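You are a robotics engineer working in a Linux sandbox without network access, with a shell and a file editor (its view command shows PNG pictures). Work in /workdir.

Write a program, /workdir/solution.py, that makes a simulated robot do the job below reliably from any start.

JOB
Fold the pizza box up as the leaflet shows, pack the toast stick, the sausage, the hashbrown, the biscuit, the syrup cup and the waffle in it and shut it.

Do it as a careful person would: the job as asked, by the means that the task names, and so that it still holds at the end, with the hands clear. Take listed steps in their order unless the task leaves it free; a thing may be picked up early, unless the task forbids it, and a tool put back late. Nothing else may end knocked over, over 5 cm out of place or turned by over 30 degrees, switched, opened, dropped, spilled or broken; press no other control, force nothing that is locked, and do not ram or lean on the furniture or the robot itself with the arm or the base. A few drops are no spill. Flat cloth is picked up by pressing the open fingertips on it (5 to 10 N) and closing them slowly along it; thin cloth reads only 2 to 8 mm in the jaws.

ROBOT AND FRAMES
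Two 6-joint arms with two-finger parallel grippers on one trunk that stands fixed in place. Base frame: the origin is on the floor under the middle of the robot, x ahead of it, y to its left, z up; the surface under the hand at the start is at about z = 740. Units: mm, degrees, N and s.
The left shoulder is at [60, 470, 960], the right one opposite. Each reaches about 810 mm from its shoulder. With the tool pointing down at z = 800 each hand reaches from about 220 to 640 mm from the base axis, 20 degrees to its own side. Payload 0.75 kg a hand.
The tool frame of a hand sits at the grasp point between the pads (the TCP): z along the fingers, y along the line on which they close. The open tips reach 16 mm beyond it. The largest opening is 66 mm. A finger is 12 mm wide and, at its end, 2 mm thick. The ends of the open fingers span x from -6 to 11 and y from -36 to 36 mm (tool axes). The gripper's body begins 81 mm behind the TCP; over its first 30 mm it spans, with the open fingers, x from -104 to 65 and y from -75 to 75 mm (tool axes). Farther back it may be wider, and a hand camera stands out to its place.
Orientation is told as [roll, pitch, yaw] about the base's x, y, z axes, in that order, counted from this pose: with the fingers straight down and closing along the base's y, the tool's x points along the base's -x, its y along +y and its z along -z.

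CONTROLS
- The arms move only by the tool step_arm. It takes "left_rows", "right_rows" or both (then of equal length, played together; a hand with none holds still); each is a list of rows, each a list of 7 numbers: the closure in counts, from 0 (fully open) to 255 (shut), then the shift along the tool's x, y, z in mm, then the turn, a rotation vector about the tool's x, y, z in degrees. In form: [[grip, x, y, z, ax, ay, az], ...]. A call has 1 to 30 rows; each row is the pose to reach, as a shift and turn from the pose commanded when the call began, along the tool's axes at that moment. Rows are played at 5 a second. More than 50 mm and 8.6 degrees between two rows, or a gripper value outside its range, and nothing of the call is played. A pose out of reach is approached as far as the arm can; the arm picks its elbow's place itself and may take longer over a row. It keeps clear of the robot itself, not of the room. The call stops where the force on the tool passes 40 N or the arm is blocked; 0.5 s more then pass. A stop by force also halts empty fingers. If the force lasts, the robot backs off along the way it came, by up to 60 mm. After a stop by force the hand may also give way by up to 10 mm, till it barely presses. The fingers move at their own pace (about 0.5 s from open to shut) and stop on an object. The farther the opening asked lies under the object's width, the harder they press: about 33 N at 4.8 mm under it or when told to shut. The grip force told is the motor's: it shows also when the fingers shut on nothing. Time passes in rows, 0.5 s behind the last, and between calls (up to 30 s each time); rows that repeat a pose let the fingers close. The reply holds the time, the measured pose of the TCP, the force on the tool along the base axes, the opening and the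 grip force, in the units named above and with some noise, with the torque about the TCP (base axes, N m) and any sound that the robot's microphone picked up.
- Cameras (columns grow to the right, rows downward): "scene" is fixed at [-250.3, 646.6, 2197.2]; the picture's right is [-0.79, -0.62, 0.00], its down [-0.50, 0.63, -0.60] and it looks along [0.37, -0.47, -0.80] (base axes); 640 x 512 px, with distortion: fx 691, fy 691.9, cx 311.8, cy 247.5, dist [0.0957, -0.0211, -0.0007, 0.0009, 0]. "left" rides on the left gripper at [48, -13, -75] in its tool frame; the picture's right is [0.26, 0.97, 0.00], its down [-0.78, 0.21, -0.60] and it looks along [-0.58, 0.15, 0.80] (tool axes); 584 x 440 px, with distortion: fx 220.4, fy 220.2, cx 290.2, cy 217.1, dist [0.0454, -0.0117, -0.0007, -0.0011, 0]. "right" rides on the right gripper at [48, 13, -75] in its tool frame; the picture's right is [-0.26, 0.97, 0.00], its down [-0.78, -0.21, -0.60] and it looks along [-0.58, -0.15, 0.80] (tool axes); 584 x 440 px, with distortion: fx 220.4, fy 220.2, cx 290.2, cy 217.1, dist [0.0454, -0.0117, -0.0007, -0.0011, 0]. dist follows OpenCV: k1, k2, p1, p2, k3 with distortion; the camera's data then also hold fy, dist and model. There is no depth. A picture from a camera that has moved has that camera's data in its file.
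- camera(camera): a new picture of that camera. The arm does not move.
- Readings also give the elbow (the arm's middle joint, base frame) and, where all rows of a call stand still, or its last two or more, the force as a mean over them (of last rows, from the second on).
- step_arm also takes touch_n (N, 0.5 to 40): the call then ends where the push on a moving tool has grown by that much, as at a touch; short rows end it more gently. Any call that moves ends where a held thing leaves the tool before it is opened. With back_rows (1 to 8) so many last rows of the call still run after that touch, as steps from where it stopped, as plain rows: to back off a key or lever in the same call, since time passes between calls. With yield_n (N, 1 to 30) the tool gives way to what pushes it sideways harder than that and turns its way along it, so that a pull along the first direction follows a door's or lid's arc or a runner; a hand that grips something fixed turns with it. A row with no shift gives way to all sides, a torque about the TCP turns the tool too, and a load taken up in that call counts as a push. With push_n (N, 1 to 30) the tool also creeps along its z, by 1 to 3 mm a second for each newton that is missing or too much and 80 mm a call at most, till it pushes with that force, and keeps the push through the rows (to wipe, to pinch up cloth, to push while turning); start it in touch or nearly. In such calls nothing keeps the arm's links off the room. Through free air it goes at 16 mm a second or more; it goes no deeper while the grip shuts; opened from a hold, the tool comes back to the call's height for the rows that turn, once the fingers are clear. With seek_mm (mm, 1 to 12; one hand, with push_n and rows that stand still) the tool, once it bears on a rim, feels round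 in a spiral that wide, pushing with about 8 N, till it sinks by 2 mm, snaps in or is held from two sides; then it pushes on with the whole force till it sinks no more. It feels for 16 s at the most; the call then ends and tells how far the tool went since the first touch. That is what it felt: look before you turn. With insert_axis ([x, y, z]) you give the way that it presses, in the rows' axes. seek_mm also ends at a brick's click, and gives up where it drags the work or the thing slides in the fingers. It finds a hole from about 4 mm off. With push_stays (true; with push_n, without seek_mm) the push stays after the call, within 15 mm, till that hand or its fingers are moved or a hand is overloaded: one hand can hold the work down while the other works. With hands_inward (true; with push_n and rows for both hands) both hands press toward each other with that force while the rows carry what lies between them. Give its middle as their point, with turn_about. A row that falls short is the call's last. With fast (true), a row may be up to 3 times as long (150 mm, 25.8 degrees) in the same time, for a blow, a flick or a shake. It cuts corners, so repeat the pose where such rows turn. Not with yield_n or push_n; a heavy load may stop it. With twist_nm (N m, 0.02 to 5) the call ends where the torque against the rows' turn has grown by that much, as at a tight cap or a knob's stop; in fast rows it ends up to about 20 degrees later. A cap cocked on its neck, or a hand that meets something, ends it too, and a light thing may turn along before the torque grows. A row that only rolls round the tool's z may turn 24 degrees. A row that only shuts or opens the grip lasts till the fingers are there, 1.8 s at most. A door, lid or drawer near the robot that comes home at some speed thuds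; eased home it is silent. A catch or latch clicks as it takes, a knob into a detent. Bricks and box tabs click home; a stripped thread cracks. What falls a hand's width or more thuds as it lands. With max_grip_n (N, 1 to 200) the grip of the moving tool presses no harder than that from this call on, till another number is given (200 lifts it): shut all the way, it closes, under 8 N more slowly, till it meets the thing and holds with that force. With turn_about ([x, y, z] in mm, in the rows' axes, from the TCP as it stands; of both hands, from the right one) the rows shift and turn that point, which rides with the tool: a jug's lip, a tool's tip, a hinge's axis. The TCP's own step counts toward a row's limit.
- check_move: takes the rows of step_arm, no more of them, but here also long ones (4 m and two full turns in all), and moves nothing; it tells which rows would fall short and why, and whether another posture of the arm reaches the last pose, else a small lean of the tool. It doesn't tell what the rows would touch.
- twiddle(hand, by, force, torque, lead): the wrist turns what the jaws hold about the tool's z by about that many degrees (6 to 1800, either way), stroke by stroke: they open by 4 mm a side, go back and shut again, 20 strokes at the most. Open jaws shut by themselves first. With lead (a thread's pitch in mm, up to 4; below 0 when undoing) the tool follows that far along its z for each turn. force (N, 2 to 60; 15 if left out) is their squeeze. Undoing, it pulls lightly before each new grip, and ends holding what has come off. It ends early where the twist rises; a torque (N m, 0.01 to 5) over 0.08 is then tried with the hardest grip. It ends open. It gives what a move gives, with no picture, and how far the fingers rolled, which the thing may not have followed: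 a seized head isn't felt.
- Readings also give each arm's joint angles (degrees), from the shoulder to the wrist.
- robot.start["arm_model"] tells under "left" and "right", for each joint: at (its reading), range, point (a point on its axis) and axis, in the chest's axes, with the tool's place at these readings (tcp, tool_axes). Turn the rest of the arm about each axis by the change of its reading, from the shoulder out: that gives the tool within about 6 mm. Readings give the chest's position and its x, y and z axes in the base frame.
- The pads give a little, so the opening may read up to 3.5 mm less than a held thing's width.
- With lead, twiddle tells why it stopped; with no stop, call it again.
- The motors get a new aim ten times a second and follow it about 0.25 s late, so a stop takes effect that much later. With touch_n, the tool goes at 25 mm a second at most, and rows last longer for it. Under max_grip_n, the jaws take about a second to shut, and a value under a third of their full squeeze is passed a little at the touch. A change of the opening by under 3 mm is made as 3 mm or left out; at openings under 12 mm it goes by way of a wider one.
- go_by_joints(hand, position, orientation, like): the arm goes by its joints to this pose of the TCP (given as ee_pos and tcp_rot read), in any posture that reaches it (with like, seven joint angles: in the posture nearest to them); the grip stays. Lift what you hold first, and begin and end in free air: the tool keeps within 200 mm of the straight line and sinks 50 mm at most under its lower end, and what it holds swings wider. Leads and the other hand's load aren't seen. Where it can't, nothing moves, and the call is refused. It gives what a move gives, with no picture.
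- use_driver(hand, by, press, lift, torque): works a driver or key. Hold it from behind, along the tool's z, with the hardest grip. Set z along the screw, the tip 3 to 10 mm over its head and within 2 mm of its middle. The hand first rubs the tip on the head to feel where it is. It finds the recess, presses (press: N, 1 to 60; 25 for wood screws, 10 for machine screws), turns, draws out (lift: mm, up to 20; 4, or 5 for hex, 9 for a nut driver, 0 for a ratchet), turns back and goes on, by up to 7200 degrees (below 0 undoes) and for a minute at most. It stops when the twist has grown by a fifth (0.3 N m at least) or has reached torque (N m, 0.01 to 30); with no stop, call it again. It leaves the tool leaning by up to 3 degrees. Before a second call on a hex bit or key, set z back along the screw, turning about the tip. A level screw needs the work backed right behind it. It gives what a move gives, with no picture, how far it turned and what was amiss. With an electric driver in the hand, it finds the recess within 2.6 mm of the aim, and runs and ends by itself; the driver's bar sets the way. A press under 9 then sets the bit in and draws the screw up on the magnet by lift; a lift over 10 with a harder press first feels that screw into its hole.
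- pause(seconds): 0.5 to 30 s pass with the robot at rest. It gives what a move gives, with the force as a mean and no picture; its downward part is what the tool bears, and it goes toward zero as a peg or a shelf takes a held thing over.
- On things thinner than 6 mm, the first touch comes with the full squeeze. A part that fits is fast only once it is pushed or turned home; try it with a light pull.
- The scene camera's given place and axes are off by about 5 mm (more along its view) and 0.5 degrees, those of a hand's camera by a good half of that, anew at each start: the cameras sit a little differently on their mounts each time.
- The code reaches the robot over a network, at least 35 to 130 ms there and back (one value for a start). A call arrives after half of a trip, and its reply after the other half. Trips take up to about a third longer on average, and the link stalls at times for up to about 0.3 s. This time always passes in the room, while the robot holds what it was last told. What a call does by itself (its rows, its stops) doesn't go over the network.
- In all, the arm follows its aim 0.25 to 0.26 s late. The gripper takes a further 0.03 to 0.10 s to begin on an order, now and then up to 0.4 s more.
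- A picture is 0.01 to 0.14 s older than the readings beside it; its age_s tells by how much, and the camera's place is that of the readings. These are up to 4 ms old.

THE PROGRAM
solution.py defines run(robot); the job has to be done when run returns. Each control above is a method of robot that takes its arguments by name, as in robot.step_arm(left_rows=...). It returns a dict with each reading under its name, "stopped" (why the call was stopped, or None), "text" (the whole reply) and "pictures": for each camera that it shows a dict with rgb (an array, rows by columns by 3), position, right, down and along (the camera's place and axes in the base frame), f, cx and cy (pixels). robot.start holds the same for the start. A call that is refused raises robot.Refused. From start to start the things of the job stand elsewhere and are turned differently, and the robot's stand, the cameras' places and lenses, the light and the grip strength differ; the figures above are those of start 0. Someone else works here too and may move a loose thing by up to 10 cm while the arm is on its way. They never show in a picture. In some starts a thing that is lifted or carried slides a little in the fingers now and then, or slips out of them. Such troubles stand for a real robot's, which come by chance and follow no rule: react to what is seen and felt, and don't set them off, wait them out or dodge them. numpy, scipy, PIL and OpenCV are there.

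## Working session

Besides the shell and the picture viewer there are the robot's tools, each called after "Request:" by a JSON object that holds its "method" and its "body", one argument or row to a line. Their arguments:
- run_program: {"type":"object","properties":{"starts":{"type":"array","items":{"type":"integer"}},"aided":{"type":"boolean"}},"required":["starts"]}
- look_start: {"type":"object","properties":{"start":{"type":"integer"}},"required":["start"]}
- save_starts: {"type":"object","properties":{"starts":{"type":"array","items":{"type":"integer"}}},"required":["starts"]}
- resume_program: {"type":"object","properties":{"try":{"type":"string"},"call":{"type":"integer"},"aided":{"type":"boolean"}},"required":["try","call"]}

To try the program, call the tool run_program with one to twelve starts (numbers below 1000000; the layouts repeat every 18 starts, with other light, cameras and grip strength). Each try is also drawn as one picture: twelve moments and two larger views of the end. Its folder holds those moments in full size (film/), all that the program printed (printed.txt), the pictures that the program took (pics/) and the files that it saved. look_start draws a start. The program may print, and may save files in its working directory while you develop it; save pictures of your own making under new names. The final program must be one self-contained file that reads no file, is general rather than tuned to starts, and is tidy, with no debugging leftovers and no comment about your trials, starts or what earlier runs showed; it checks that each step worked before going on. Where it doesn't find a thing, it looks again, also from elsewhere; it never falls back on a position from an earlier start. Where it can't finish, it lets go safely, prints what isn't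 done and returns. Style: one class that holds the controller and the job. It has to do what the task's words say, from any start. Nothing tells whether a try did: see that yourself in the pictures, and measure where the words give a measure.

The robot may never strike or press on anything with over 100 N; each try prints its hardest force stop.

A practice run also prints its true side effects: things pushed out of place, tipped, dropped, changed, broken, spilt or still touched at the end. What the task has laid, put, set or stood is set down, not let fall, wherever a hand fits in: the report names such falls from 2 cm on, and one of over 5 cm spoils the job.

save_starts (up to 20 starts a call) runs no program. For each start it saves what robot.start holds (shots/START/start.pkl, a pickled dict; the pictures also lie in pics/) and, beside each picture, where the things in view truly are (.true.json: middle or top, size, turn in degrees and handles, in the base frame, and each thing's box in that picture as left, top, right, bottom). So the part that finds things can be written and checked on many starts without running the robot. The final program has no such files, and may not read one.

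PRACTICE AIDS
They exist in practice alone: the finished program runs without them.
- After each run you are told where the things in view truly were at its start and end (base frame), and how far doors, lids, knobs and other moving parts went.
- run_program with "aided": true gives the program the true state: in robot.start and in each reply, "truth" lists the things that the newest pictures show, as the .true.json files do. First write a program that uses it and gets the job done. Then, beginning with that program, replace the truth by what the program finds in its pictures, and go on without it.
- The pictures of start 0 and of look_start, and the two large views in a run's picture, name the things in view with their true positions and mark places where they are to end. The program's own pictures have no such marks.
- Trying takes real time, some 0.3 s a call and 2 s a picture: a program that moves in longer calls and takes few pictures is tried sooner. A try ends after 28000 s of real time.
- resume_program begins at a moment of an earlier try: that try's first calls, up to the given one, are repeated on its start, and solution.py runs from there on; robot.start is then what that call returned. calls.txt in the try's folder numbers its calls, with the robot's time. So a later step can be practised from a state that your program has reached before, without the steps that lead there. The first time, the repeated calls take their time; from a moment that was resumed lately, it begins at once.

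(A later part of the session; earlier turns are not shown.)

```bash
cd /workdir; cat src/b_motion.py
```

```text
class PizzaBoxJob:
    """The arms' controller, the estimator of arms and box, and the job."""

    def __init__(self, robot):
        self.robot = robot
        self.reading = robot.start
        self.state = np.zeros(STATE_SIZE)
        spread = np.full(STATE_SIZE, 1e-3)
        for hand in HANDS:
            spread[JOINTS[hand]] = [0.7, 0.6, 0.6, 2.2, 2.2, 2.5]
            spread[MOUNT[hand]] = 0.35
        spread[SCENE] = [6, 6, 8, 0.5, 0.5, 0.5]
        self.covariance = np.diag(spread ** 2)
        self.camera_shift = {hand: np.zeros(3) for hand in HANDS}
        self.command = {}
        self.aim = {}
        self.trend = {hand: np.zeros(6) for hand in HANDS}
        self.trim = {hand: np.zeros(6) for hand in HANDS}
        self.effort = {hand: np.zeros(6) for hand in HANDS}
        self.width = {hand: OPEN for hand in HANDS}
        self.force = {hand: np.zeros(3) for hand in HANDS}
        self.load = {hand: np.zeros(3) for hand in HANDS}
        self.squeeze = 200.0
        self.carrying = False
        self.room = self.support = None

    # ------------------------------------------------------------------ the arms

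    def call(self, control, **arguments):
        reply = getattr(self.robot, control)(**arguments)
        if "left_ee_pos" in reply:
            self.reading = reply
        return reply

    def read_pose(self, hand):
        tool = from_rpy(self.reading[hand + "_tcp_rot"])
        return vec(*self.reading[hand + "_ee_pos"]) + tool @ TIP, tool

    def read_joints(self, hand):
        rough = np.delete(vec(*self.reading[hand + "_joint angles"]), 2)
        fine = inverse(hand, *self.read_pose(hand), like=rough)
        return rough if fine is None else fine

    def joints(self, hand):
        """The true joint angles, as far as they are known."""
        return self.read_joints(hand) + self.state[JOINTS[hand]]

    def pose(self, hand):
        return forward(hand, self.joints(hand))

    def order(self, hand, tip, tool):
        """Commands a pose outright; rows count from the commanded pose, which a stop leaves unknown."""
        self.command[hand] = tip, tool
        self.call("go_by_joints", hand=hand, position=list(map(float, tip - tool @ TIP)),
                  orientation=list(map(float, to_rpy(tool))))

    def anchor(self, hand):
        self.aim[hand], self.force[hand], self.effort[hand] = self.joints(hand), np.zeros(3), np.zeros(6)
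        self.order(hand, *self.read_pose(hand))

    def motor_pose(self, hand, q, force, trend):
        """The pose to command so that the soft joints, moving with that trend, are at q and exert the force."""
        elbow, wrist, tip, _, axes = links(hand, q)
        reach = np.hypot(*(wrist - SHOULDER[hand])[:2])
        sag = vec(0, 0.0024 * reach, 0.37, 0, 0, 0)
        friction = vec(0.15, 0.15 + 0.0014 * reach, 0.48, 0.2, 0.27, 0.17)
        pivots = np.array([SHOULDER[hand]] * 2 + [elbow] + [wrist] * 3)
        torque = np.cross(axes, tip - pivots) @ force / 1000
        lead = friction * trend - sag + torque / STIFFNESS + self.trim[hand] + self.effort[hand]
        return forward(hand, q - self.state[JOINTS[hand]] + lead)

    def play(self, tracks, trend=None):
        """Plays, for each hand, a list of (joint angles, opening, force), one entry a row.

        The lead that overcomes the joints' friction is taken back at the end: a joint that rests has none.
        """
        count = max(len(track) for track in tracks.values()) + 2
        poses = {}
        for hand, track in tracks.items():
            poses[hand] = []
            for k, (q, width, force) in enumerate(track + track[-1:] * (count - len(track))):
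                if k < len(track):
                    self.trend[hand] = np.clip((q - self.aim[hand]) / 0.04, -1, 1) if trend is None else trend
                self.aim[hand], self.width[hand], self.force[hand] = q, width, force
                poses[hand].append((*self.motor_pose(hand, q, force, self.trend[hand] * (k <= len(track))), width))
        rows = [{hand: poses[hand][i] for hand in tracks} for i in range(count)]
        while rows:
            batch, last = [], self.command
            while rows and len(batch) < 30:
                now = rows[0]
                parts = 1 + int(max(max(np.linalg.norm(now[h][0] - last[h][0]) / 47,
                                        np.linalg.norm(turn_of(last[h][1].T @ now[h][1])) / 8.4) for h in tracks))
                last = {h: (*self.between(last[h], now[h], 1 / parts), now[h][2]) for h in tracks}
                if any(np.linalg.norm(turn_of(self.command[h][1].T @ last[h][1])) > 150 for h in tracks):
                    break
                batch.append(last)
                rows = rows[parts == 1:]
            rows = batch[self.send(batch):] + rows

    def send(self, batch):
        """Sends one call's rows; tells how many of them were played."""
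        arguments = {}
        for hand in batch[0]:
            tip, tool = self.command[hand]
            arguments[hand + "_rows"] = [
                [float(np.clip(255 * (1 - width / OPEN), 0, 255)),
                 *map(float, (p - r @ TIP - tip + tool @ TIP) @ tool), *map(float, turn_of(tool.T @ r))]
                for p, r, width in (row[hand] for row in batch)]
        reply = self.call("step_arm", max_grip_n=self.squeeze, **arguments)
        stop = reply["stopped"] or ""
        if "left the tool" in stop and not self.carrying:
            played = int(re.search(r"row (\d+)", stop).group(1))
            for hand, (tip, tool, _) in batch[played - 1].items():
                self.order(hand, tip, tool)
            return played
        if stop or "out of reach" in reply["text"]:
            for hand in batch[0]:
                self.anchor(hand)
            raise Failed("the arm stopped short: " + (stop or "out of reach"))
        for hand in batch[0]:
            self.command[hand] = batch[-1][hand][:2]
        return len(batch)

    @staticmethod
    def between(a, b, share):
        return a[0] + (b[0] - a[0]) * share, a[1] @ turn(turn_of(a[1].T @ b[1]) * share)

    def track(self, hand, waypoints, speed, start=None, least=1):
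        """Rows along straight lines through waypoints: (tip, tool[, opening[, force]])."""
        q, width, force = start or (self.aim[hand], self.width[hand], self.force[hand])
        here = forward(hand, q)
        rows = []
        for tip, tool, *rest in waypoints:
            new_width = rest[0] if rest and rest[0] is not None else width
            new_force = rest[1] if len(rest) > 1 else np.zeros(3)
            count = max(least, int(np.ceil(max(np.linalg.norm(tip - here[0]) / speed,
                                               np.linalg.norm(turn_of(here[1].T @ tool)) / 7.5))))
            for k in range(1, count + 1):
                q = inverse(hand, *self.between(here, (tip, tool), k / count), like=q)
                if not within_limits(q):
                    raise Failed(f"the {hand} hand can't reach {np.round(tip)}")
                rows.append((q, width + (new_width - width) * k / count, force + (new_force - force) * k / count))
            here, width, force = (tip, tool), new_width, new_force
        return rows

    def move(self, hand, *waypoints, speed=35.0):
        self.play({hand: self.track(hand, waypoints, speed)})

    def settle(self, hand, tolerance=1.2, tries=4):
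        """In free air, trims the command till the tip rests where it was aimed."""
        for _ in range(tries):
            if np.linalg.norm(self.pose(hand)[0] - forward(hand, self.aim[hand])[0]) < tolerance:
                break
            error = self.aim[hand] - self.joints(hand)
            away = np.abs(error) > [0.05, 0.07, 0.08, 0.2, 0.15, 0.3]
            onward = away & (np.sign(error) * self.trend[hand] > 0.9)
            self.trim[hand] += np.clip(error, -1, 1) * np.where(onward, 0.9, 0.4 * away)
            self.play({hand: [(self.aim[hand], self.width[hand], self.force[hand])]}, np.sign(error) * away)

    def strive(self, hand):
        """Under a load, asks more of the joints that have given way; tells how far off the tip is."""
        limit = vec(3.5, 1.5, 1.2, 1.5, 1.0, 2.0)
        self.effort[hand] = np.clip(self.effort[hand] + 0.9 * (self.aim[hand] - self.joints(hand)), -limit, limit)
        return np.linalg.norm(self.pose(hand)[0] - forward(hand, self.aim[hand])[0])

    def grip(self, hand, width, rows=1):
        self.play({hand: [(self.aim[hand], width, self.force[hand])] * rows})

    def strain(self, hand, poses):
        """How awkward a series of poses is for the arm: near limits, stretched, or with the wrist straight."""
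        q, cost = None, 0.0
        for tip, tool, *_ in poses:
            q = inverse(hand, tip, tool, like=q)
            if not within_limits(q, 4):
                return np.inf
            room = np.minimum(q - JOINT_LOW, JOINT_HIGH - q)
            cost = max(cost, np.maximum(20 - room, 0).sum() + 2 * max(20 - abs(q[4]), 0))
        return cost + abs(inverse(hand, *poses[0][:2])[5] - self.aim[hand][5]) / 60

    def travel(self, hand, tip, tool, width=None, height=TABLE + 110):
        """Goes up to a height, over by the joints, and straight down to a pose."""
        here, axes = forward(hand, self.aim[hand])
        self.effort[hand] = np.zeros(6)
        width = self.width[hand] if width is None else width
        rows = self.track(hand, [(here + Z * max(height - here[2], 0), axes)], 45) if here[2] < height - 5 else []
        start, opening = (rows[-1][0] if rows else self.aim[hand]), self.width[hand]
        above = tip + Z * max(height - tip[2], 0)
        goal = inverse(hand, above, tool)
        if not within_limits(goal):
            raise Failed(f"the {hand} hand can't reach {np.round(tip)}")
        way = [forward(hand, start + (goal - start) * k / 20) for k in range(21)]
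        count = 1 + int(20 * max(max(np.linalg.norm(b[0] - a[0]) / 42, np.linalg.norm(turn_of(a[1].T @ b[1])) / 7.5)
                                 for a, b in zip(way, way[1:])))
        q = start
        for k in range(1, count + 1):
            q = start + (goal - start) * k / count
            place, axes = forward(hand, q)
            lifted = inverse(hand, place + Z * max(min(height, above[2]) - place[2], 0), axes, like=q)
            rows.append((q if lifted is None else lifted, opening + (width - opening) * k / count, np.zeros(3)))
        self.play({hand: rows + self.track(hand, [(tip, tool, width)], 30, start=rows[-1])})

    def regulate(self, hand, force, most=9.0):
        """Trims what is asked of the joints toward that force on the world; tells how much push is missing."""
        miss = vec(*self.reading[hand + "_contact_force"]) + force
        miss[:2] -= np.clip(miss[:2], -1.5, 1.5)
        self.force[hand] = self.force[hand] + np.maximum(miss * [0.5, 0.5, 0.8], [-99, -99, -most])
        return -miss[2]

    def bear(self, hand, waypoints, force, speed=7.0, rows=14):
        """Goes through waypoints while the fingertips bear on the card, in the end with that force."""
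        track = self.track(hand, waypoints, speed)
        rise = (force - self.load[hand]) / len(track)
        for k in range(0, len(track), rows):
            part = track[k:k + rows]
            self.play({hand: [(q, width, self.force[hand] + rise * (i + 1)) for i, (q, width, _) in enumerate(part)]})
            self.load[hand] = self.load[hand] + rise * len(part)
            self.regulate(hand, self.load[hand], 5.0)

    def press(self, hand, pose, push):
        """Comes down to a pose and presses till the force is there."""
        self.load[hand] = -Z * push
        track = self.track(hand, [pose], 6)
        self.play({hand: track + [(*track[-1][:2], -Z * push * share) for share in (0, 0.5, 1)]})
        for _ in range(6):
            if abs(self.regulate(hand, -Z * push)) < 3.5:
                return
            self.grip(hand, self.width[hand])
        raise Failed(f"the {hand} hand finds nothing to press on")
```

```bash
cd /workdir; cat src/c_vision.py
```

```text
    # ------------------------------------------------------------------ seeing

    def shoot(self, name):
        """A new picture, with the joint angles and the mount of the camera that took it."""
        picture = dict(self.call("camera", camera=name)["pictures"][name], name=name)
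        if name in HANDS:
            tip, tool = self.read_pose(name)
            picture["joints"] = self.read_joints(name)
            picture["mount"] = ((picture["position"] - tip) @ tool, tool.T @ camera_axes(picture))
            picture["opening"] = self.reading[name + "_width"]
        return picture

    def camera_pose(self, picture, state=None):
        """The camera's true place and axes."""
        state = self.state if state is None else state
        name = picture["name"]
        if name == "scene":
            return picture["position"] + state[SCENE][:3], turn(state[SCENE][3:]) @ camera_axes(picture)
        tip, tool = forward(name, picture["joints"] + state[JOINTS[name]])
        tool = turn(state[WOBBLE][3:]) @ tool @ turn(state[MOUNT[name]])
        place, axes = picture["mount"]
        return tip + state[WOBBLE][:3] + tool @ (place + self.camera_shift[name]), tool @ axes

    def project(self, picture, points, state=None):
        place, axes = self.camera_pose(picture, state)
        return pixels(picture, (points - place) @ axes)

    def sight_fingers(self, pictures):
        """Finds how a hand's camera sits, from the edges of the open fingers in its pictures."""
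        lines = []
        for s in (-1, 1):
            lines += [((2.5, 33 * s, 0), (-3.5, 33 * s, 0), Z), ((-5.6, 33 * s, -4.7), (-9.6, 33 * s, -57.7), -X),
                      ((6.05, 37.6 * s, -4.7), (10.9, 46.9 * s, -27.7), Y * s)]
        points = np.concatenate([np.linspace(a, b, 8) for a, b, _ in lines])
        ways = np.repeat([unit(vec(*b) - vec(*a)) for a, b, _ in lines], 8, 0)
        outs = np.repeat([out for _, _, out in lines], 8, 0)
        first = pictures[0]
        red = np.mean([cv2.GaussianBlur(p["rgb"][..., 0].astype(np.float32), (0, 0), 0.7) for p in pictures], 0)
        place, axes = first["mount"]
        shift = vec(0, 0, -1.7)

        def seen(offset, at=points):
            return pixels(first, (at - place - offset) @ axes)

        for span in (18, 10, 5, 3):
            spot = seen(shift)
            normal = unit(seen(shift, points + ways) - spot)[:, ::-1] * [-1, 1]
            normal *= np.sign(((seen(shift, points + outs) - spot) * normal).sum(1))[:, None]
            steps = np.arange(-span - 2, span + 2.01, 0.25)
            line = sample(red, spot[:, None] + steps[:, None] * normal[:, None])
            rise = (line[:, 12:-4] - line[:, 4:-12]) / (line[:, :-16] + 30)
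            found = rise.max(1) > 0.25
            target = spot + steps[8:-8][rise.argmax(1), None] * normal
            for _ in range(5):
                miss = ((target - seen(shift)) * normal).sum(1)
                slope = np.stack([((seen(shift + d) - seen(shift)) * normal).sum(1) for d in np.eye(3)], 1)
                weight = found / (1 + (miss / max(0.5, span / 5)) ** 2)
                shift = shift + np.linalg.solve(slope.T @ (slope * weight[:, None]) + np.eye(3) / 50,
                                                slope.T @ (weight * miss) - shift / 50)
        self.camera_shift[first["name"]] = shift

    def top_view(self, picture, height, corner, size, scale):
        """The picture as seen from straight above at that height; rows run along x, columns along y."""
        x, y = np.meshgrid(*(corner[i] + np.arange(0, size[i], scale) for i in (0, 1)), indexing="ij")
        place, axes = self.camera_pose(picture)
        points = (np.stack([x, y, np.full_like(x, height)], -1) - place) @ axes
        spot = pixels(picture, points).astype(np.float32)
        spot[np.hypot(points[..., 0], points[..., 1]) > 1.8 * points[..., 2]] = -9
        return cv2.remap(picture["rgb"], spot[..., 0], spot[..., 1], cv2.INTER_LINEAR)

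    def find_blank(self, picture):
        """Finds the flat blank anywhere on the table; tells how well it matches, from 0 to 1."""
        corner, scale, half = vec(-250, -1150), 5.0, 72
        view = self.top_view(picture, TABLE + CARD, corner, (1400, 2100), scale).astype(np.float32)
        warmth = np.log((view[..., 0] + 8) / (view[..., 2] + 8))
        card = ((warmth < 0.42) & (view[..., 2] > 85)).astype(np.float32)
        wood = ((warmth > 0.55) & (view[..., 0] > 60)).astype(np.float32)
        middle = vec(0, -90, 0)
        best = (-1,)
        for yaw in range(-180, 180, 3):
            shape = np.zeros((2 * half + 1,) * 2, np.uint8)
            for *_, outline in PANELS.values():
                points = (np.c_[outline, np.zeros(len(outline))] - middle) @ turn(Z * yaw).T / scale + half
                cv2.fillPoly(shape, [np.round(points[:, 1::-1]).astype(np.int32)], 1)
            rim = cv2.dilate(shape, np.ones((7, 7))) - shape
            score = cv2.matchTemplate(card - wood, np.float32(shape / shape.sum() - 0.5 * rim / rim.sum()),
                                      cv2.TM_CCORR) / 1.5
            row, column = np.unravel_index(score.argmax(), score.shape)
            best = max(best, (score.max(), yaw, row, column))
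        score, yaw, row, column = best
        self.state[BOX] = [*(corner + (vec(row, column) + half) * scale - (turn(Z * yaw) @ middle)[:2]), yaw]
        self.forget(BOX, [15, 15, 3])
        return score

    def map_table(self, pictures):
        """Maps how far each place lies from the table's rim and from the things that stand on it."""
        views = [self.top_view(picture, TABLE, MAP_CORNER, MAP_SIZE, MAP_STEP) for picture in pictures]
        blank = np.zeros(views[0].shape[:2], np.uint8)
        for *_, outline in PANELS.values():
            corners = np.array([self.at(x, y, 0)[:2] for x, y in outline])
            cv2.fillPoly(blank, [np.int32((corners - MAP_CORNER)[:, ::-1] / MAP_STEP + 0.5)], 1)
        around = cv2.dilate(blank, np.ones((21, 21))) > blank
        table = cv2.dilate(blank, np.ones((5, 5)))
        for view in views:
            red, green, blue = cv2.split(cv2.GaussianBlur(view.astype(np.float32), (0, 0), 0.7) + 8)
            hue, warm = np.log(red / green), np.log(red / blue) > 0.42
            table |= (warm & (red > 0.6 * np.median(red[around & warm]))
                      & (np.abs(hue - np.median(hue[around & warm])) < 0.17))
        parts = cv2.connectedComponents(cv2.morphologyEx(table, cv2.MORPH_OPEN, np.ones((7, 7))))[1]
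        table = parts == np.median(parts[blank > 0])
        unseen = cv2.dilate(np.uint8(~views[0].any(-1)), np.ones((5, 5))) > 0
        free = table | unseen & (depth_map(table) > -70)
        free[:int(np.median(table[:, blank.any(0)].argmax(0))) + 6] = True
        self.room, self.support = depth_map(free), depth_map(table)

    def forget(self, where, spread):
        """Widens the doubt about a part of the state."""
        index = np.atleast_1d(np.arange(STATE_SIZE)[where])
        self.covariance[index, index] += np.square(spread)

    def edge_points(self, state, local):
        poses = panel_poses(state)
        points = np.zeros_like(local)
        for name, (rotation, shift) in poses.items():
            mine = EDGE_PANEL == name
            points[mine] = local[mine] @ rotation.T + shift
        return points

    @staticmethod
    def hidden(eye, points, state):
        """Which of the box's edge points lie behind another of its panels."""
        covered = np.zeros(len(points), bool)
        for name, (rotation, shift) in panel_poses(state).items():
            a, b = (eye - shift) @ rotation - Z * CARD / 2, (points - shift) @ rotation - Z * CARD / 2
            crosses = (a[2] * b[:, 2] < 0) & (np.abs(b[:, 2]) > CARD / 2 + 0.5) & (EDGE_PANEL != name)
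            outline = np.float32(PANELS[name][3])
            for i in np.flatnonzero(crosses & ~covered):
                hit = a + (b[i] - a) * a[2] / (a[2] - b[i, 2])
                covered[i] = cv2.pointPolygonTest(outline, (hit[0], hit[1]), True) > -3
        return covered

    @staticmethod
    def tints(picture):
        """The picture's blue, in which card is bright, and its warmth, in which wood is."""
        rgb = cv2.GaussianBlur(picture["rgb"].astype(np.float32), (0, 0), 0.7)
        return rgb[..., 2], np.log((rgb[..., 0] + 8) / (rgb[..., 2] + 8))

    def search(self, picture, panels, step):
        """The state with the box moved, by some steps of that many mm, to where its outline best parts card from wood."""
        blue, warmth = self.tints(picture)
        card, wood = (warmth < 0.42) & (blue > 55), warmth > 0.55
        eye, axes = self.camera_pose(picture)
        points = self.edge_points(self.state, EDGE_PLACE + Z * CARD / 2)
        out = self.edge_points(self.state, EDGE_PLACE + Z * CARD / 2 + EDGE_OUT) - points
        pick = np.flatnonzero(~self.hidden(eye, points, self.state) & np.isin(EDGE_PANEL, panels))[::2]
        ray = unit(points - eye)
        out = unit(out - ray * (out * ray).sum(1, keepdims=True))
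        margin = (0.7 * step + 2 * np.linalg.norm(points - eye, axis=1) / picture["f"])[:, None]
        steps = np.arange(-10, 11)
        shifts = np.stack(np.meshgrid(steps, steps, [0]), -1).reshape(-1, 1, 3)
        middle, best = self.at(0, 0, 0), (-np.inf,)
        for yaw in np.arange(-8, 9) * 0.35 * step:
            spots = []
            for side in (-1, 1):
                moved = ((points + side * margin * out)[pick] - middle) @ turn(Z * yaw).T + middle + shifts * step
                ahead = (moved - eye) @ axes
                spot = np.round(pixels(picture, ahead)).astype(int)
                inside = np.all((spot >= 0) & (spot < card.shape[::-1]), -1) & in_view(ahead)
                spots.append((spot[..., 1] * inside, spot[..., 0] * inside))
            score = ((card[spots[0]] & wood[spots[1]]).sum(1) - 0.5 * (wood[spots[0]] & inside).sum(1)
                     - 0.5 * np.linalg.norm(shifts[:, 0], axis=1) - 1.5 * abs(yaw) / step)
            best = max(best, (score.max(), *shifts[score.argmax(), 0, :2] * step, yaw))
        state = self.state.copy()
        state[BOX] += best[1:]
        return state

    def fit_edges(self, picture, state, prior, panels):
        """Fits the state, from a guess, to the cut edges of these panels."""
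        blue, warmth = self.tints(picture)
        trust = np.linalg.inv(self.covariance)
        loose = np.diag(self.covariance) > 1e-4
        for limit in (24, 14, 8, 5, 3, 3):
            eye, axes = self.camera_pose(picture, state)
            floor = self.edge_points(state, EDGE_PLACE)
            up = self.edge_points(state, EDGE_PLACE + Z) - floor
            local = EDGE_PLACE + np.outer(((eye - floor) * up).sum(1) > 0, Z * CARD)

            def seen(state, at=local):
                return self.project(picture, self.edge_points(state, at), state)

            spot = seen(state)
            normal = unit(seen(state, local + EDGE_WAY) - spot)[:, ::-1] * [-1, 1]
            normal *= np.sign(((seen(state, local + EDGE_OUT) - spot) * normal).sum(1))[:, None]
            slope = np.zeros((len(spot), STATE_SIZE))
            slope[:, loose] = np.stack([((seen(state + d) - spot) * normal).sum(1) / 0.01
                                        for d in np.eye(STATE_SIZE)[loose] * 0.01], 1)
            points = self.edge_points(state, local)
            visible = (np.isin(EDGE_PANEL, panels) & in_view((points - eye) @ axes) & ~self.hidden(eye, points, state)
                       & np.all((spot > 4) & (spot < vec(*blue.shape[::-1]) - 5), 1))
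            doubt = np.sqrt(np.einsum("ij,jk,ik->i", slope, self.covariance, slope))
            span = np.minimum(limit, 3 + 3 * doubt)[:, None]
            steps = np.arange(-limit - 4, limit + 4.01, 0.5)
            where = spot[:, None] + steps[:, None] * normal[:, None]
            b, w = sample(blue, where), sample(warmth, where)
            steps = steps[8:-8]
            fall = b[:, 6:-10] - b[:, 10:-6]
            card_ends = (w[:, 2:-14] < 0.42) & (b[:, 2:-14] > 55) & (np.maximum(w[:, 13:-3], w[:, 16:]) > w[:, 2:-14] + 0.25)
            score = fall * card_ends * (np.abs(steps) <= span) * (1 - 0.3 * (steps / span) ** 2)
            k, i = score[:, 1:-1].argmax(1) + 1, np.arange(len(spot))
            before, peak, after = fall[i, k - 1], fall[i, k], fall[i, k + 1]
            usable = visible & (score[i, k] > 12) & (peak >= before) & (peak >= after)
            miss = steps[k] + 0.25 * (before - after) / np.minimum(before - 2 * peak + after, -1e-6)
            step = np.zeros(STATE_SIZE)
            for round_ in range(6):
                noise = max(0.5, limit / (3 + 1.5 * round_))
                weight = usable * 0.2 / noise ** 2 / (1 + ((miss - slope @ step) / noise) ** 2) ** 2
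                posterior = np.linalg.inv(slope.T @ (slope * weight[:, None]) + trust)
                step = posterior @ (slope.T @ (weight * miss) - trust @ (state - prior))
            state = state + step
        wrong = visible & (w[:, :6].min(1) > 0.55) & (b[:, :6].min(1) > 15)
        return Fit(state, (posterior + posterior.T) / 2, (usable & (np.abs(miss - slope @ step) < 1.2)).sum(), wrong.sum())

    def observe(self, picture):
        """Corrects the state by a picture of the box, trying several guesses where the doubt is wide."""
        self.state[WOBBLE] = 0
        self.covariance[WOBBLE, :] = self.covariance[:, WOBBLE] = 0
        self.forget(WOBBLE, [0.7, 0.7, 0.7, 0.2, 0.2, 0.2])
        doubt = np.sqrt(np.diag(self.covariance))
        unsure = [name for name in CREASES if doubt[FOLD[name]] > 10]
        panels = [name for name in PANELS if not any(name in family(other) for other in unsure)]
        guesses = [self.state] + [self.search(picture, panels, step)
                                  for step, least in ((3.5, 1), (11.0, 10)) if doubt[BOX][2] > least]

        def best_of(fits):
            return max(fits, key=lambda fit: fit.right - fit.wrong)

        best = best_of(self.fit_edges(picture, guess, self.state, panels) for guess in guesses)
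        for name in unsure:
            panels += [name] + [other for other in family(name) if other not in unsure]
            guesses = np.tile([best.state, self.state], (5, 1, 1))
            guesses[1:, :, FOLD[name]] = [[0], [35], [65], [90]]
            best = best_of(self.fit_edges(picture, guess, prior, panels) for guess, prior in guesses)
        self.seen(picture, best)
        if best.right < 16 + 3 * best.wrong:
            raise Failed("the box isn't where it was")
        self.state, self.covariance = best.state, best.covariance

    # ------------------------------------------------------------------ the box's frame

    def at(self, x, y, z):
        """A point of the box's frame in the base frame."""
        return turn(Z * self.state[BOX][2]) @ vec(x, y, z) + vec(*self.state[BOX][:2], TABLE)

    def way(self, x, y, z):
        return turn(Z * self.state[BOX][2]) @ vec(x, y, z)

    def local(self, point):
        return (point - self.at(0, 0, 0)) @ turn(Z * self.state[BOX][2])

    def tool(self, along, closing):
        """Tool axes with the fingers along one direction of the box's frame, closing along another."""
        z = unit(self.way(*along))
        x = unit(np.cross(self.way(*closing), z))
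        return np.array([x, np.cross(z, x), z]).T
```

```bash
cd /workdir; cat src/c_wplace.py src/d_fold.py
```

```text
    # ------------------------------------------------------------------ finding the box and moving it

    def look(self, camera="right"):
        self.observe(self.shoot(camera))

    def angle(self, name):
        """A fold's angle; 0 while it is in doubt."""
        return self.state[FOLD[name]] * (self.covariance[FOLD[name], FOLD[name]] < 7 ** 2)

    def disturb(self, name, angle):
        """Notes that a panel is being worked on, and should end at about that angle."""
        self.state[FOLD[name]] = angle
        self.forget(FOLD[name], 15)
        self.forget(BOX, [8, 8, 3])
        for other in CREASES:
            self.forget(FOLD[other], 3 * (self.state[FOLD[other]] > 20) * (name in family(other)))

    def park(self, hand):
        self.travel(hand, PARKED[hand], DOWN, OPEN)

    def view(self, point, heading):
        """Brings the right hand near a point of the box's frame, with its camera turned about that way."""
        tip = self.at(*point)
        radial = (tip - SHOULDER["right"]) * [1, 1, 0]
        tip += X * excess(BEAM + 115 - tip[0]) - unit(radial) * excess(np.linalg.norm(radial) - 520)
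        tools = (turn(Z * (self.state[BOX][2] + heading + extra)) @ DOWN for extra in (0, 20, -20, 40, -40))
        tool = next((tool for tool in tools if within_limits(inverse("right", tip, tool), 6)), DOWN)
        self.travel("right", tip, tool, OPEN)

    def relocate(self):
        """Finds the box anew: from above, then over a wider range, then with the scene camera."""
        for camera, spread in (("right", [12, 12, 4]), ("right", [60, 60, 14]), ("scene", [60, 60, 14])):
            if camera == "scene":
                self.park("right")
            else:
                self.view((10, -80, 210), 0)
            self.forget(BOX, spread)
            try:
                return self.look(camera)
            except Failed:
                continue
        raise Failed("the box can't be found")

    def best_place(self, costs):
        """Among poses of the box, the one at which one of these ways of doing a step costs least.

        A cost is a function of `spot`, which tells where a point of the box lies in each pose.
        Returns the pose, the side wall by which to move the box there, and the best way's index.
        """
        walls = [side for side in SIDES if self.angle(side) > 55]
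        steps = np.arange(-20, 21) * 12.0
        moves = np.stack(np.meshgrid(steps, steps, np.arange(-10, 11) * 6.0 if walls else [0.0]), -1).reshape(-1, 3)
        moving = moves.any(1)

        def spot(x, y, share=1.0):
            poses = self.state[BOX] + moves * share
            cos, sin = np.cos(np.radians(poses[:, 2])), np.sin(np.radians(poses[:, 2]))
            return poses[:, :2] + np.stack([cos * x - sin * y, sin * x + cos * y], -1)

        front = max(self.local(self.edge_points(self.state, EDGE_PLACE))[:, 1].max(), 104) + 2
        rim = np.concatenate([np.linspace(a, b, 8) for s in (1, -1) for a, b in (
            ((0, front), (s * 95, front)), ((s * 95, front), (s * 150, min(front - 45, 150))),
            ((s * 150, min(front - 45, 150)), (s * 150, -100)), ((s * 150, -100), (s * 136, -325)),
            ((s * 136, -325), (s * 40, -395)))])
        room, *midway = (np.min([on_map(self.room, spot(*point, share)) for point in rim], 0)
                         for share in (1, 0.35, 0.7))
        tightest = np.min([room, *midway], 0)
        total = (3 * moving * excess(18 - room) + 30 * excess(min(room[~moving][0] - 3, 8) - tightest)
                 + 3 * excess(60 - np.minimum(*(on_map(self.support, spot(0, y)) for y in (0, -160))))
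                 + excess(110 - np.min([spot(*point)[:, 0] for point in rim[::4]], 0))
                 + 12 * moving + 0.04 * np.linalg.norm(moves * [1, 1, 3], axis=1))
        handles = np.array([self.upright_cost(spot(SIDES[side] * 99, -30), 90) + self.upright_cost(
            spot(SIDES[side] * 99, -30, 0), 90) for side in walls] or [0 * total])
        ways = np.array([cost(spot) for cost in costs])
        total += handles.min(0) * moving + ways.min(0)
        best = total.argmin()
        self.log("place", moves[best], round(total[best]), round(ways[:, best].min()), "now", round(total[~moving][0]), "room", round(room[best]))
        return self.state[BOX] + moves[best], walls and walls[handles[:, best].argmin()], ways[:, best].argmin()

    @staticmethod
    def upright_cost(places, span):
        """The cost of working at these places with the right hand upright, when it is that wide."""
        reach = np.linalg.norm(places - SHOULDER["right"][:2], axis=-1)
        return 2 * (excess(BEAM + span - places[:, 0]) + excess(reach - 555) + excess(250 - reach))

    def crease_cost(self, name, along, spot):
        """The cost of raising a panel there. The arm is stiffest across its own plane, and a push
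        within that plane changes the force on the pin."""
        _, point, axis, _ = PANELS[name]
        origin, axis, out = point + np.abs(axis[:2]) * along, axis[:2], np.cross(Z, axis)[:2]
        radial = spot(*origin) - SHOULDER["right"][:2]
        reach = np.linalg.norm(radial, axis=1)
        cosine = np.clip((radial * (spot(*origin + out) - spot(*origin))).sum(1) / reach, -1, 1)
        angle = np.degrees(np.arccos(cosine))
        margin = np.minimum(
            np.interp(angle, [0, 15, 30, 45, 105, 120, 135, 180], [450, 490, 525, 535, 500, 450, 410, 395]) - reach,
            reach - np.interp(angle, [0, 30, 60, 120, 180], [320, 260, 220, 230, 300]))
        nearest = np.min([spot(*origin + out * a + axis * b)[:, 0] for a, b in (
            (105, 30), (105, -30), (25, 110), (25, -110), (-150, 60), (-150, -60))], 0)
        return (22000 * np.abs(cosine) / reach + 2 * excess(20 - margin) + 2 * excess(BEAM + 5 - nearest)
                + 3 * excess(20 - on_map(self.support, spot(*origin + out * 60))))

    def make_room(self, *costs):
        """Slides the box to where one of these ways of doing a step is easiest; tells which."""
        for count in range(4):
            goal, wall, way = self.best_place(costs)
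            if count == 3 or np.array_equal(goal, self.state[BOX]):
                return way
            if wall:
                self.shift(wall, goal)
            else:
                self.drag(goal)
            self.relocate()

    def drag(self, goal):
        """Presses both fingertips on the middle of the flat blank and slides it to a place."""
        way = vec(*(goal - self.state[BOX])[:2], 0)
        start, tool = self.at(0, -85, CARD), self.tool(-Z, Y)
        self.travel("right", start + Z * 10, tool, OPEN)
        self.press("right", (start, tool, OPEN), 10)
        before = self.pose("right")[0]
        self.bear("right", [(start + way * 1.15, tool, OPEN)], unit(way) * 3.5 - Z * 10, speed=8, rows=7)
        self.state[BOX][:2] += 0.87 * (self.pose("right")[0] - before)[:2]
        self.move("right", (self.pose("right")[0] + Z * 10, tool), speed=5)

    def shift(self, side, goal):
        """Takes a side wall between the fingers and slides the box to a pose."""
        start = self.state[BOX].copy()

        def pose(place, height, sense, width):
            axes = turn(Z * place[2])
            return (vec(*place[:2], TABLE + height) + axes @ vec(SIDES[side] * 99, -30, 0),
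                    axes @ turn(Z * 90 * sense) @ DOWN, width)

        sense = min((1, -1), key=lambda sense: self.strain("right", [pose(p, 28, sense, 0) for p in (start, goal)]))
        self.travel("right", *pose(start, 28, sense, 50))
        self.squeeze = 200.0
        self.grip("right", 0, rows=2)
        if not 0.8 < self.opening() < 5:
            raise Failed("the side wall isn't between the fingers")
        before = self.pose("right")
        count = 1 + int(abs(goal[2] - start[2]) / 4)
        self.move("right", *[pose(start + (goal - start) * k / count, 29, sense, 0) for k in range(1, count + 1)],
                  speed=16)
        after = self.pose("right")
        yaw = turn_of(after[1] @ before[1].T)[2]
        self.state[BOX] = [*(after[0] + turn(Z * yaw) @ (self.at(0, 0, 0) - before[0]))[:2], start[2] + yaw]
        self.grip("right", 50, rows=2)

    # ------------------------------------------------------------------ folding

    def opening(self, hand="right"):
        return self.reading[hand + "_width"]

    def fingertips(self, hand, sense):
        """Where the pinning fingertip and the working one are."""
        tip, tool = self.pose(hand)
        half = tool[:, 1] * sense * self.opening(hand) / 2
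        return tip - half, tip + half

    @staticmethod
    def spanning(pinning, working, down, sense):
        """The pose and opening with the fingertips at two points and the fingers about along `down`."""
        across = unit(working - pinning)
        along = unit(down - across * (down @ across))
        return ((pinning + working) / 2, np.array([np.cross(across * sense, along), across * sense, along]).T,
                np.linalg.norm(working - pinning))

    def crease(self, name, along):
        """A crease that lies on the table, with the hand's easiest way of standing astride it."""
        parent, (x, y), axis, _ = PANELS[name]
        rotation, shift = panel_poses(self.state)[parent]
        y -= 3.4 * (name == "inner")
        origin = (rotation @ (vec(x, y, 0) + np.abs(axis) * along) + shift) * [1, 1, 0] + Z * TABLE
        options = [Crease(origin, unit(np.cross(Z, rotation @ axis)), sense, tilt)
                   for sense in (1, -1) for tilt in (0, 10, -10, 18, -18)]
        return min(options, key=lambda crease: abs(crease.tilt) / 3 + self.strain(
            "right", [self.astride(crease, 5, CARD, lean, 50) for lean in (-5, 10, 20, 28, 36, 45)]))

    @staticmethod
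    def astride(crease, inset, height, lean, width):
        """The pose with one fingertip that far inside a crease and that high, the other outside it."""
        lean = turn(np.cross(crease.out, Z) * lean)
        across, along = lean @ crease.out, lean @ turn(crease.out * crease.tilt) @ -Z
        side = np.cross(across * crease.sense, along)
        lift = TIP_THICKNESS * max(across[2], 0) + TIP_WIDTH / 2 * abs(side[2])
        return (crease.origin - crease.out * inset + Z * (height + lift) + across * width / 2,
                np.array([side, across * crease.sense, along]).T, width)

    def inset(self, crease):
        """How far inside the crease the pinning fingertip is."""
        return (crease.origin - self.fingertips("right", crease.sense)[0]) @ crease.out

    def touched(self, hand, height):
        """Corrects the hand's joints by a touch at which the tip was reckoned that much too high."""
        q = self.joints(hand)
        slope = np.zeros(STATE_SIZE)
        slope[JOINTS[hand]] = [(forward(hand, q + d)[0] - forward(hand, q)[0])[2] / 0.01 for d in np.eye(6) * 0.01]
        self.forget(JOINTS[hand], [0, 0.1, 0.1, 0, 0, 0])
        gain = self.covariance @ slope / (slope @ self.covariance @ slope + 0.3 ** 2)
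        self.state -= gain * height
        self.covariance -= np.outer(gain, slope @ self.covariance)

    def pin(self, crease, inset):
        """Feels for the table with one fingertip and pins the card with the other; returns the lean at
        which the first just clears the table."""
        low = OPEN * np.sin(np.radians(5))
        self.press("right", self.astride(crease, inset, low, -5, OPEN), 12)
        table = self.fingertips("right", crease.sense)[1][2]
        self.bear("right", [self.astride(crease, inset, CARD, lean, OPEN) for lean in (-2.6, 0)], -Z * PIN)
        card = self.fingertips("right", crease.sense)[0][2]
        self.tell(f"table {table - TABLE:.2f} card {card - table:.2f}")
        return np.degrees((table + 0.6 - card) / (OPEN - 4))

    def pinned(self, crease, inset, steps, push=PIN, pull=0.0, tighter=0.0, speed=7.0):
        """With one fingertip pressed on the card, goes through these leans and openings. A pull inward
        takes the squeeze off that fingertip, so that it doesn't slide."""
        self.bear("right", [(*self.astride(crease, inset, CARD, lean, width)[:2], width - tighter)
                            for lean, width in steps], -Z * push - crease.out * pull, speed)

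    def follow(self, crease, inset):
        """The crease where it lies now that the card has gone along with the pinning fingertip."""
        shift = (self.fingertips("right", crease.sense)[0] + crease.out * inset - crease.origin) * [1, 1, 0]
        self.state[BOX][:2] += (crease.out * (shift @ crease.out))[:2]
        self.force["right"][:2] = self.load["right"][:2]
        return crease._replace(origin=crease.origin + shift)

    def pinch(self, crease, inset, lean, span, length):
        """Shuts the jaws from that span on; tells whether they stop at the panel's edge. A steep
        panel doesn't stop them: it rises along the outer finger."""
        while span > inset + 0.35 * length:
            self.pinned(crease, inset, [(lean, span - 5 * (lean > 20))] * 2, PIN + 2, pull=2, tighter=10, speed=60)
            self.tell(f"pinch {span:.1f} inset {self.inset(crease):.1f}")
            if self.opening() > span - 8:
                return True
            span = self.opening() - 1
        return False

    def roll(self, crease, inset, leans, length):
        """The outer fingertip, which holds the panel's edge, lifts it as the hand rolls over the pinning one."""
        held = self.opening()
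        angle = np.arccos(min((held - inset) / length, 1))
        ahead = angle + np.arcsin(inset / length * np.sin(np.radians(leans)))
        spans = held + length * (np.cos(ahead) - np.cos(angle)) - inset * (1 - np.cos(np.radians(leans)))
        self.pinned(crease, inset, zip(leans, spans), PIN + 3, pull=2, tighter=10, speed=60)
        self.peek(f"rolled {leans[-1]:.0f} {spans[-1]:.1f} inset {self.inset(crease):.1f}")
        return self.opening() > spans[-1] - 7

    def pin_again(self, crease, inset):
        """Lifts the pinning fingertip and sets it down that far inside the crease."""
        self.move("right", self.astride(crease, self.inset(crease), 8, -1, self.width["right"]),
                  self.astride(crease, inset, 8, -1, OPEN), speed=8)
        self.settle("right")
        self.press("right", self.astride(crease, inset, CARD, -1, OPEN), PIN)
        self.tell(f"pin again {inset:.1f} {self.inset(crease):.1f}")
        return self.inset(crease)

    def raise_panel(self, name, crease, length):
        """Rolls a flat panel up by its edge, a little farther each time, till the jaws can shut on it."""
        tilt, crease = crease.tilt, crease._replace(tilt=0)
        inset = min(OPEN - length - 4, 15)
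        self.move("right", self.astride(crease, inset, 12, -5, OPEN), speed=15)
        self.settle("right")
        level = self.pin(crease, inset)
        inset = self.inset(crease)
        self.disturb(name, 62)
        for count in range(6):
            self.squeeze = 8.0 if count else 10.0
            lean = level
            if not self.pinch(crease, inset, level, inset + length * (0.88 if count > 1 else 1), length):
                break
            wide = min(self.opening() + 6, OPEN)
            lean = STEEPEST if count else 21
            start = np.linspace(level + 0.3, 1, 6) if count == 0 else [level + 1, level + 3]
            if not self.roll(crease, inset, np.r_[start, np.linspace(3, lean, 9)], length):
                raise Failed("the panel's edge slips off the fingertip")
            if count > 1 and not self.pinch(crease, inset, lean, self.opening() - 1, length):
                break
            self.pinned(crease, inset, [(lean - 5, (self.opening() + wide) / 2), (lean - 12, wide), (level, wide)],
                        11, speed=60)
            crease = self.follow(crease, inset)._replace(tilt=tilt)
            if count:
                inset = self.pin_again(crease, 16)
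        self.squeeze = 12.0
        self.pinned(crease, inset, [(max(lean, 20), inset + 6), (STEEPEST + 2, 0.67 * inset + 2)], 12, tighter=6, speed=4)
        self.peek("leant")
        self.pinned(crease, inset, [(30, inset + 12), (0, inset + 32)], 8, speed=7)
        return self.follow(crease, inset)

    @staticmethod
    def reaching(inset, angle):
        """The lean and opening that put the outer fingertip on a panel that stands at that angle."""
        a, radius = np.radians(angle), 0.7 * inset
        out = inset + TIP_THICKNESS + radius * np.cos(a) + CARD / 2 * np.sin(a)
        up = radius * np.sin(a) - CARD / 2 * (1 + np.cos(a))
        return np.degrees(np.arctan2(up, out)), np.hypot(out, up) - TIP_THICKNESS

    def flatten(self, name, crease, length, last):
        """Pins the card as far inside a raised panel as the jaws span, and holds the panel bent over to an angle."""
        inset = min(length + 4, OPEN - length * np.cos(np.radians(self.angle(name))) - 6)
        self.move("right", self.astride(crease, inset, 60, -1, OPEN), self.astride(crease, inset, 8, -1, OPEN), speed=15)
        self.settle("right")
        self.press("right", self.astride(crease, inset, CARD, -1, OPEN), PIN)
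        inset = self.inset(crease)
        self.disturb(name, lasting(last, HOLD))
        sweep = [self.reaching(inset, angle) for angle in np.linspace(85, last, 7)]
        self.squeeze = 15.0
        self.pinned(crease, inset, sweep, PIN + 3, speed=6)
        self.peek(f"swept {last:.0f} inset {inset:.1f} {self.inset(crease):.1f}")
        self.call("pause", seconds=HOLD)
        self.pinned(crease, inset, sweep[-2::-1] + [(0, OPEN)], 8, speed=6)
        return self.follow(crease, inset)

    def stand_up(self, name, along):
        """Raises a flat panel and bends it over so far that it springs back to about upright."""
        length, wanted, least, last = STANDING[name.split()[-1]]
        for count in range(5):
            self.travel("right", *self.astride(self.crease(name, along), 50 if self.state[FOLD[name]] > 45 else 18,
                                               62, 0, OPEN), height=TABLE + 62 if count else TABLE + 110)
            self.look()
            angle, crease = self.angle(name), self.crease(name, along)
            self.log("crease", name, along, crease.sense, crease.tilt, round(angle))
            if angle >= least:
                return
            if angle < 45:
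                crease = self.raise_panel(name, crease, length)
            else:
                last = min(last + (wanted - angle) / 0.65 * (angle > 72), 178)
                crease = self.flatten(name, crease, length, last)
            inset = self.inset(crease)
            self.move("right", self.astride(crease, inset, 8, 0, self.width["right"]),
                      self.astride(crease, max(inset, 25), 14, 0, OPEN), speed=15)
        raise Failed(f"the {name} panel doesn't stand")

    def retreat(self, hand):
        """Lets go and lifts the hand clear, without digging a fingertip in."""
        self.squeeze = 200.0
        self.aim[hand], self.force[hand], self.effort[hand] = self.joints(hand), np.zeros(3), np.zeros(6)
        tip, tool = self.pose(hand)
        wide = np.clip(self.opening(hand) + 10, 25, OPEN)
        tip = tip + Z * (3 + (wide - self.opening(hand)) / 2 * abs(tool[2, 1]))
        clear = tip - tool[:, 2] * max(TABLE + 95 - tip[2], 0) / max(-tool[2, 2], 0.7)
        self.move(hand, (tip, tool, wide), speed=6)
        self.move(hand, (clear, tool), speed=20)

    def attempt(self, step, *arguments, tries=6):
        """Does a step; where it goes wrong, lets go, finds the box anew and tries again."""
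        for count in range(tries):
            try:
                if count:
                    self.relocate()
                return step(*arguments)
            except Failed as trouble:
                self.log("RETRY", step.__name__, trouble)
                for hand in HANDS:
                    if self.pose(hand)[0][2] < TABLE + 65:
                        self.retreat(hand)
                if count == tries - 1:
                    raise

    def fold_all(self, fold, cost, ways):
        """Folds some panels, the easiest first; a way is a panel's name and where to work on it."""
        tried = dict.fromkeys(ways, 0)

        def fold_easiest():
            left = list(tried)
            way = left[self.make_room(*[lambda spot, way=way: cost(*way, spot) + 8 * tried[way] for way in left])]
            tried[way] += 1
            fold(*way)
            return way[0]

        while tried:
            done = self.attempt(fold_easiest)
            tried = {way: count for way, count in tried.items() if way[0] != done}
            self.mark(done.replace(" ", "_"))

    def ear_cost(self, name, corner, spot):
        return self.upright_cost(spot(corner[0] * 76, corner[1] * 66), 140)

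    def fold_ear(self, name, corner):
        """One fingertip pins the floor near the corner while the hand turns and shuts the ear against it."""
        s, e = corner

        def pose(heading, width, sense, height=0.0, slant=0.0):
            across = self.way(-s * np.sin(np.radians(heading)), e * np.cos(np.radians(heading)), 0.05)
            pinning = self.at(s * 76, e * 66, CARD + height)
            return self.spanning(pinning, pinning + unit(across) * width, self.way(-s * slant, 0, -1), sense)

        sweep = ((-27, 60), (-8, 53), (14, 35), (33, 18), (52, CARD + 2))
        sense = min((1, -1), key=lambda sense: self.strain(
            "right", [pose(heading, width, sense) for heading, width in ((-58, OPEN),) + sweep]))
        self.travel("right", *pose(-58, OPEN, sense, 62))
        self.look()
        self.move("right", pose(-58, OPEN, sense, 60))
        self.settle("right")
        self.move("right", pose(-58, OPEN, sense, 8), speed=14)
        self.tell("beside ear")
        self.press("right", pose(-58, OPEN, sense), 15)
        self.tell("pinned")
        self.disturb(name, 74)
        self.hook("ear")
        self.squeeze = 20.0
        self.bear("right", [pose(heading, width, sense) for heading, width in sweep[:3]], -Z * 15)
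        self.peek("ear half")
        self.bear("right", [pose(heading, width, sense) for heading, width in sweep[3:]], -Z * 15)
        self.peek("ear over")
        self.bear("right", [pose(45, 30, sense), pose(40, OPEN, sense)], -Z * 12, speed=9)
        self.peek("ear free")
        self.hook("ear end")
        self.move("right", pose(40, OPEN, sense, 10), pose(40, OPEN, sense, 70), speed=25)
        self.view((-s * 10, e * 55, 70), np.degrees(np.arctan2(e * 0.4, s)))
        self.look()
        if self.angle(name) < 55:
            raise Failed(f"the {name} isn't folded in")
```

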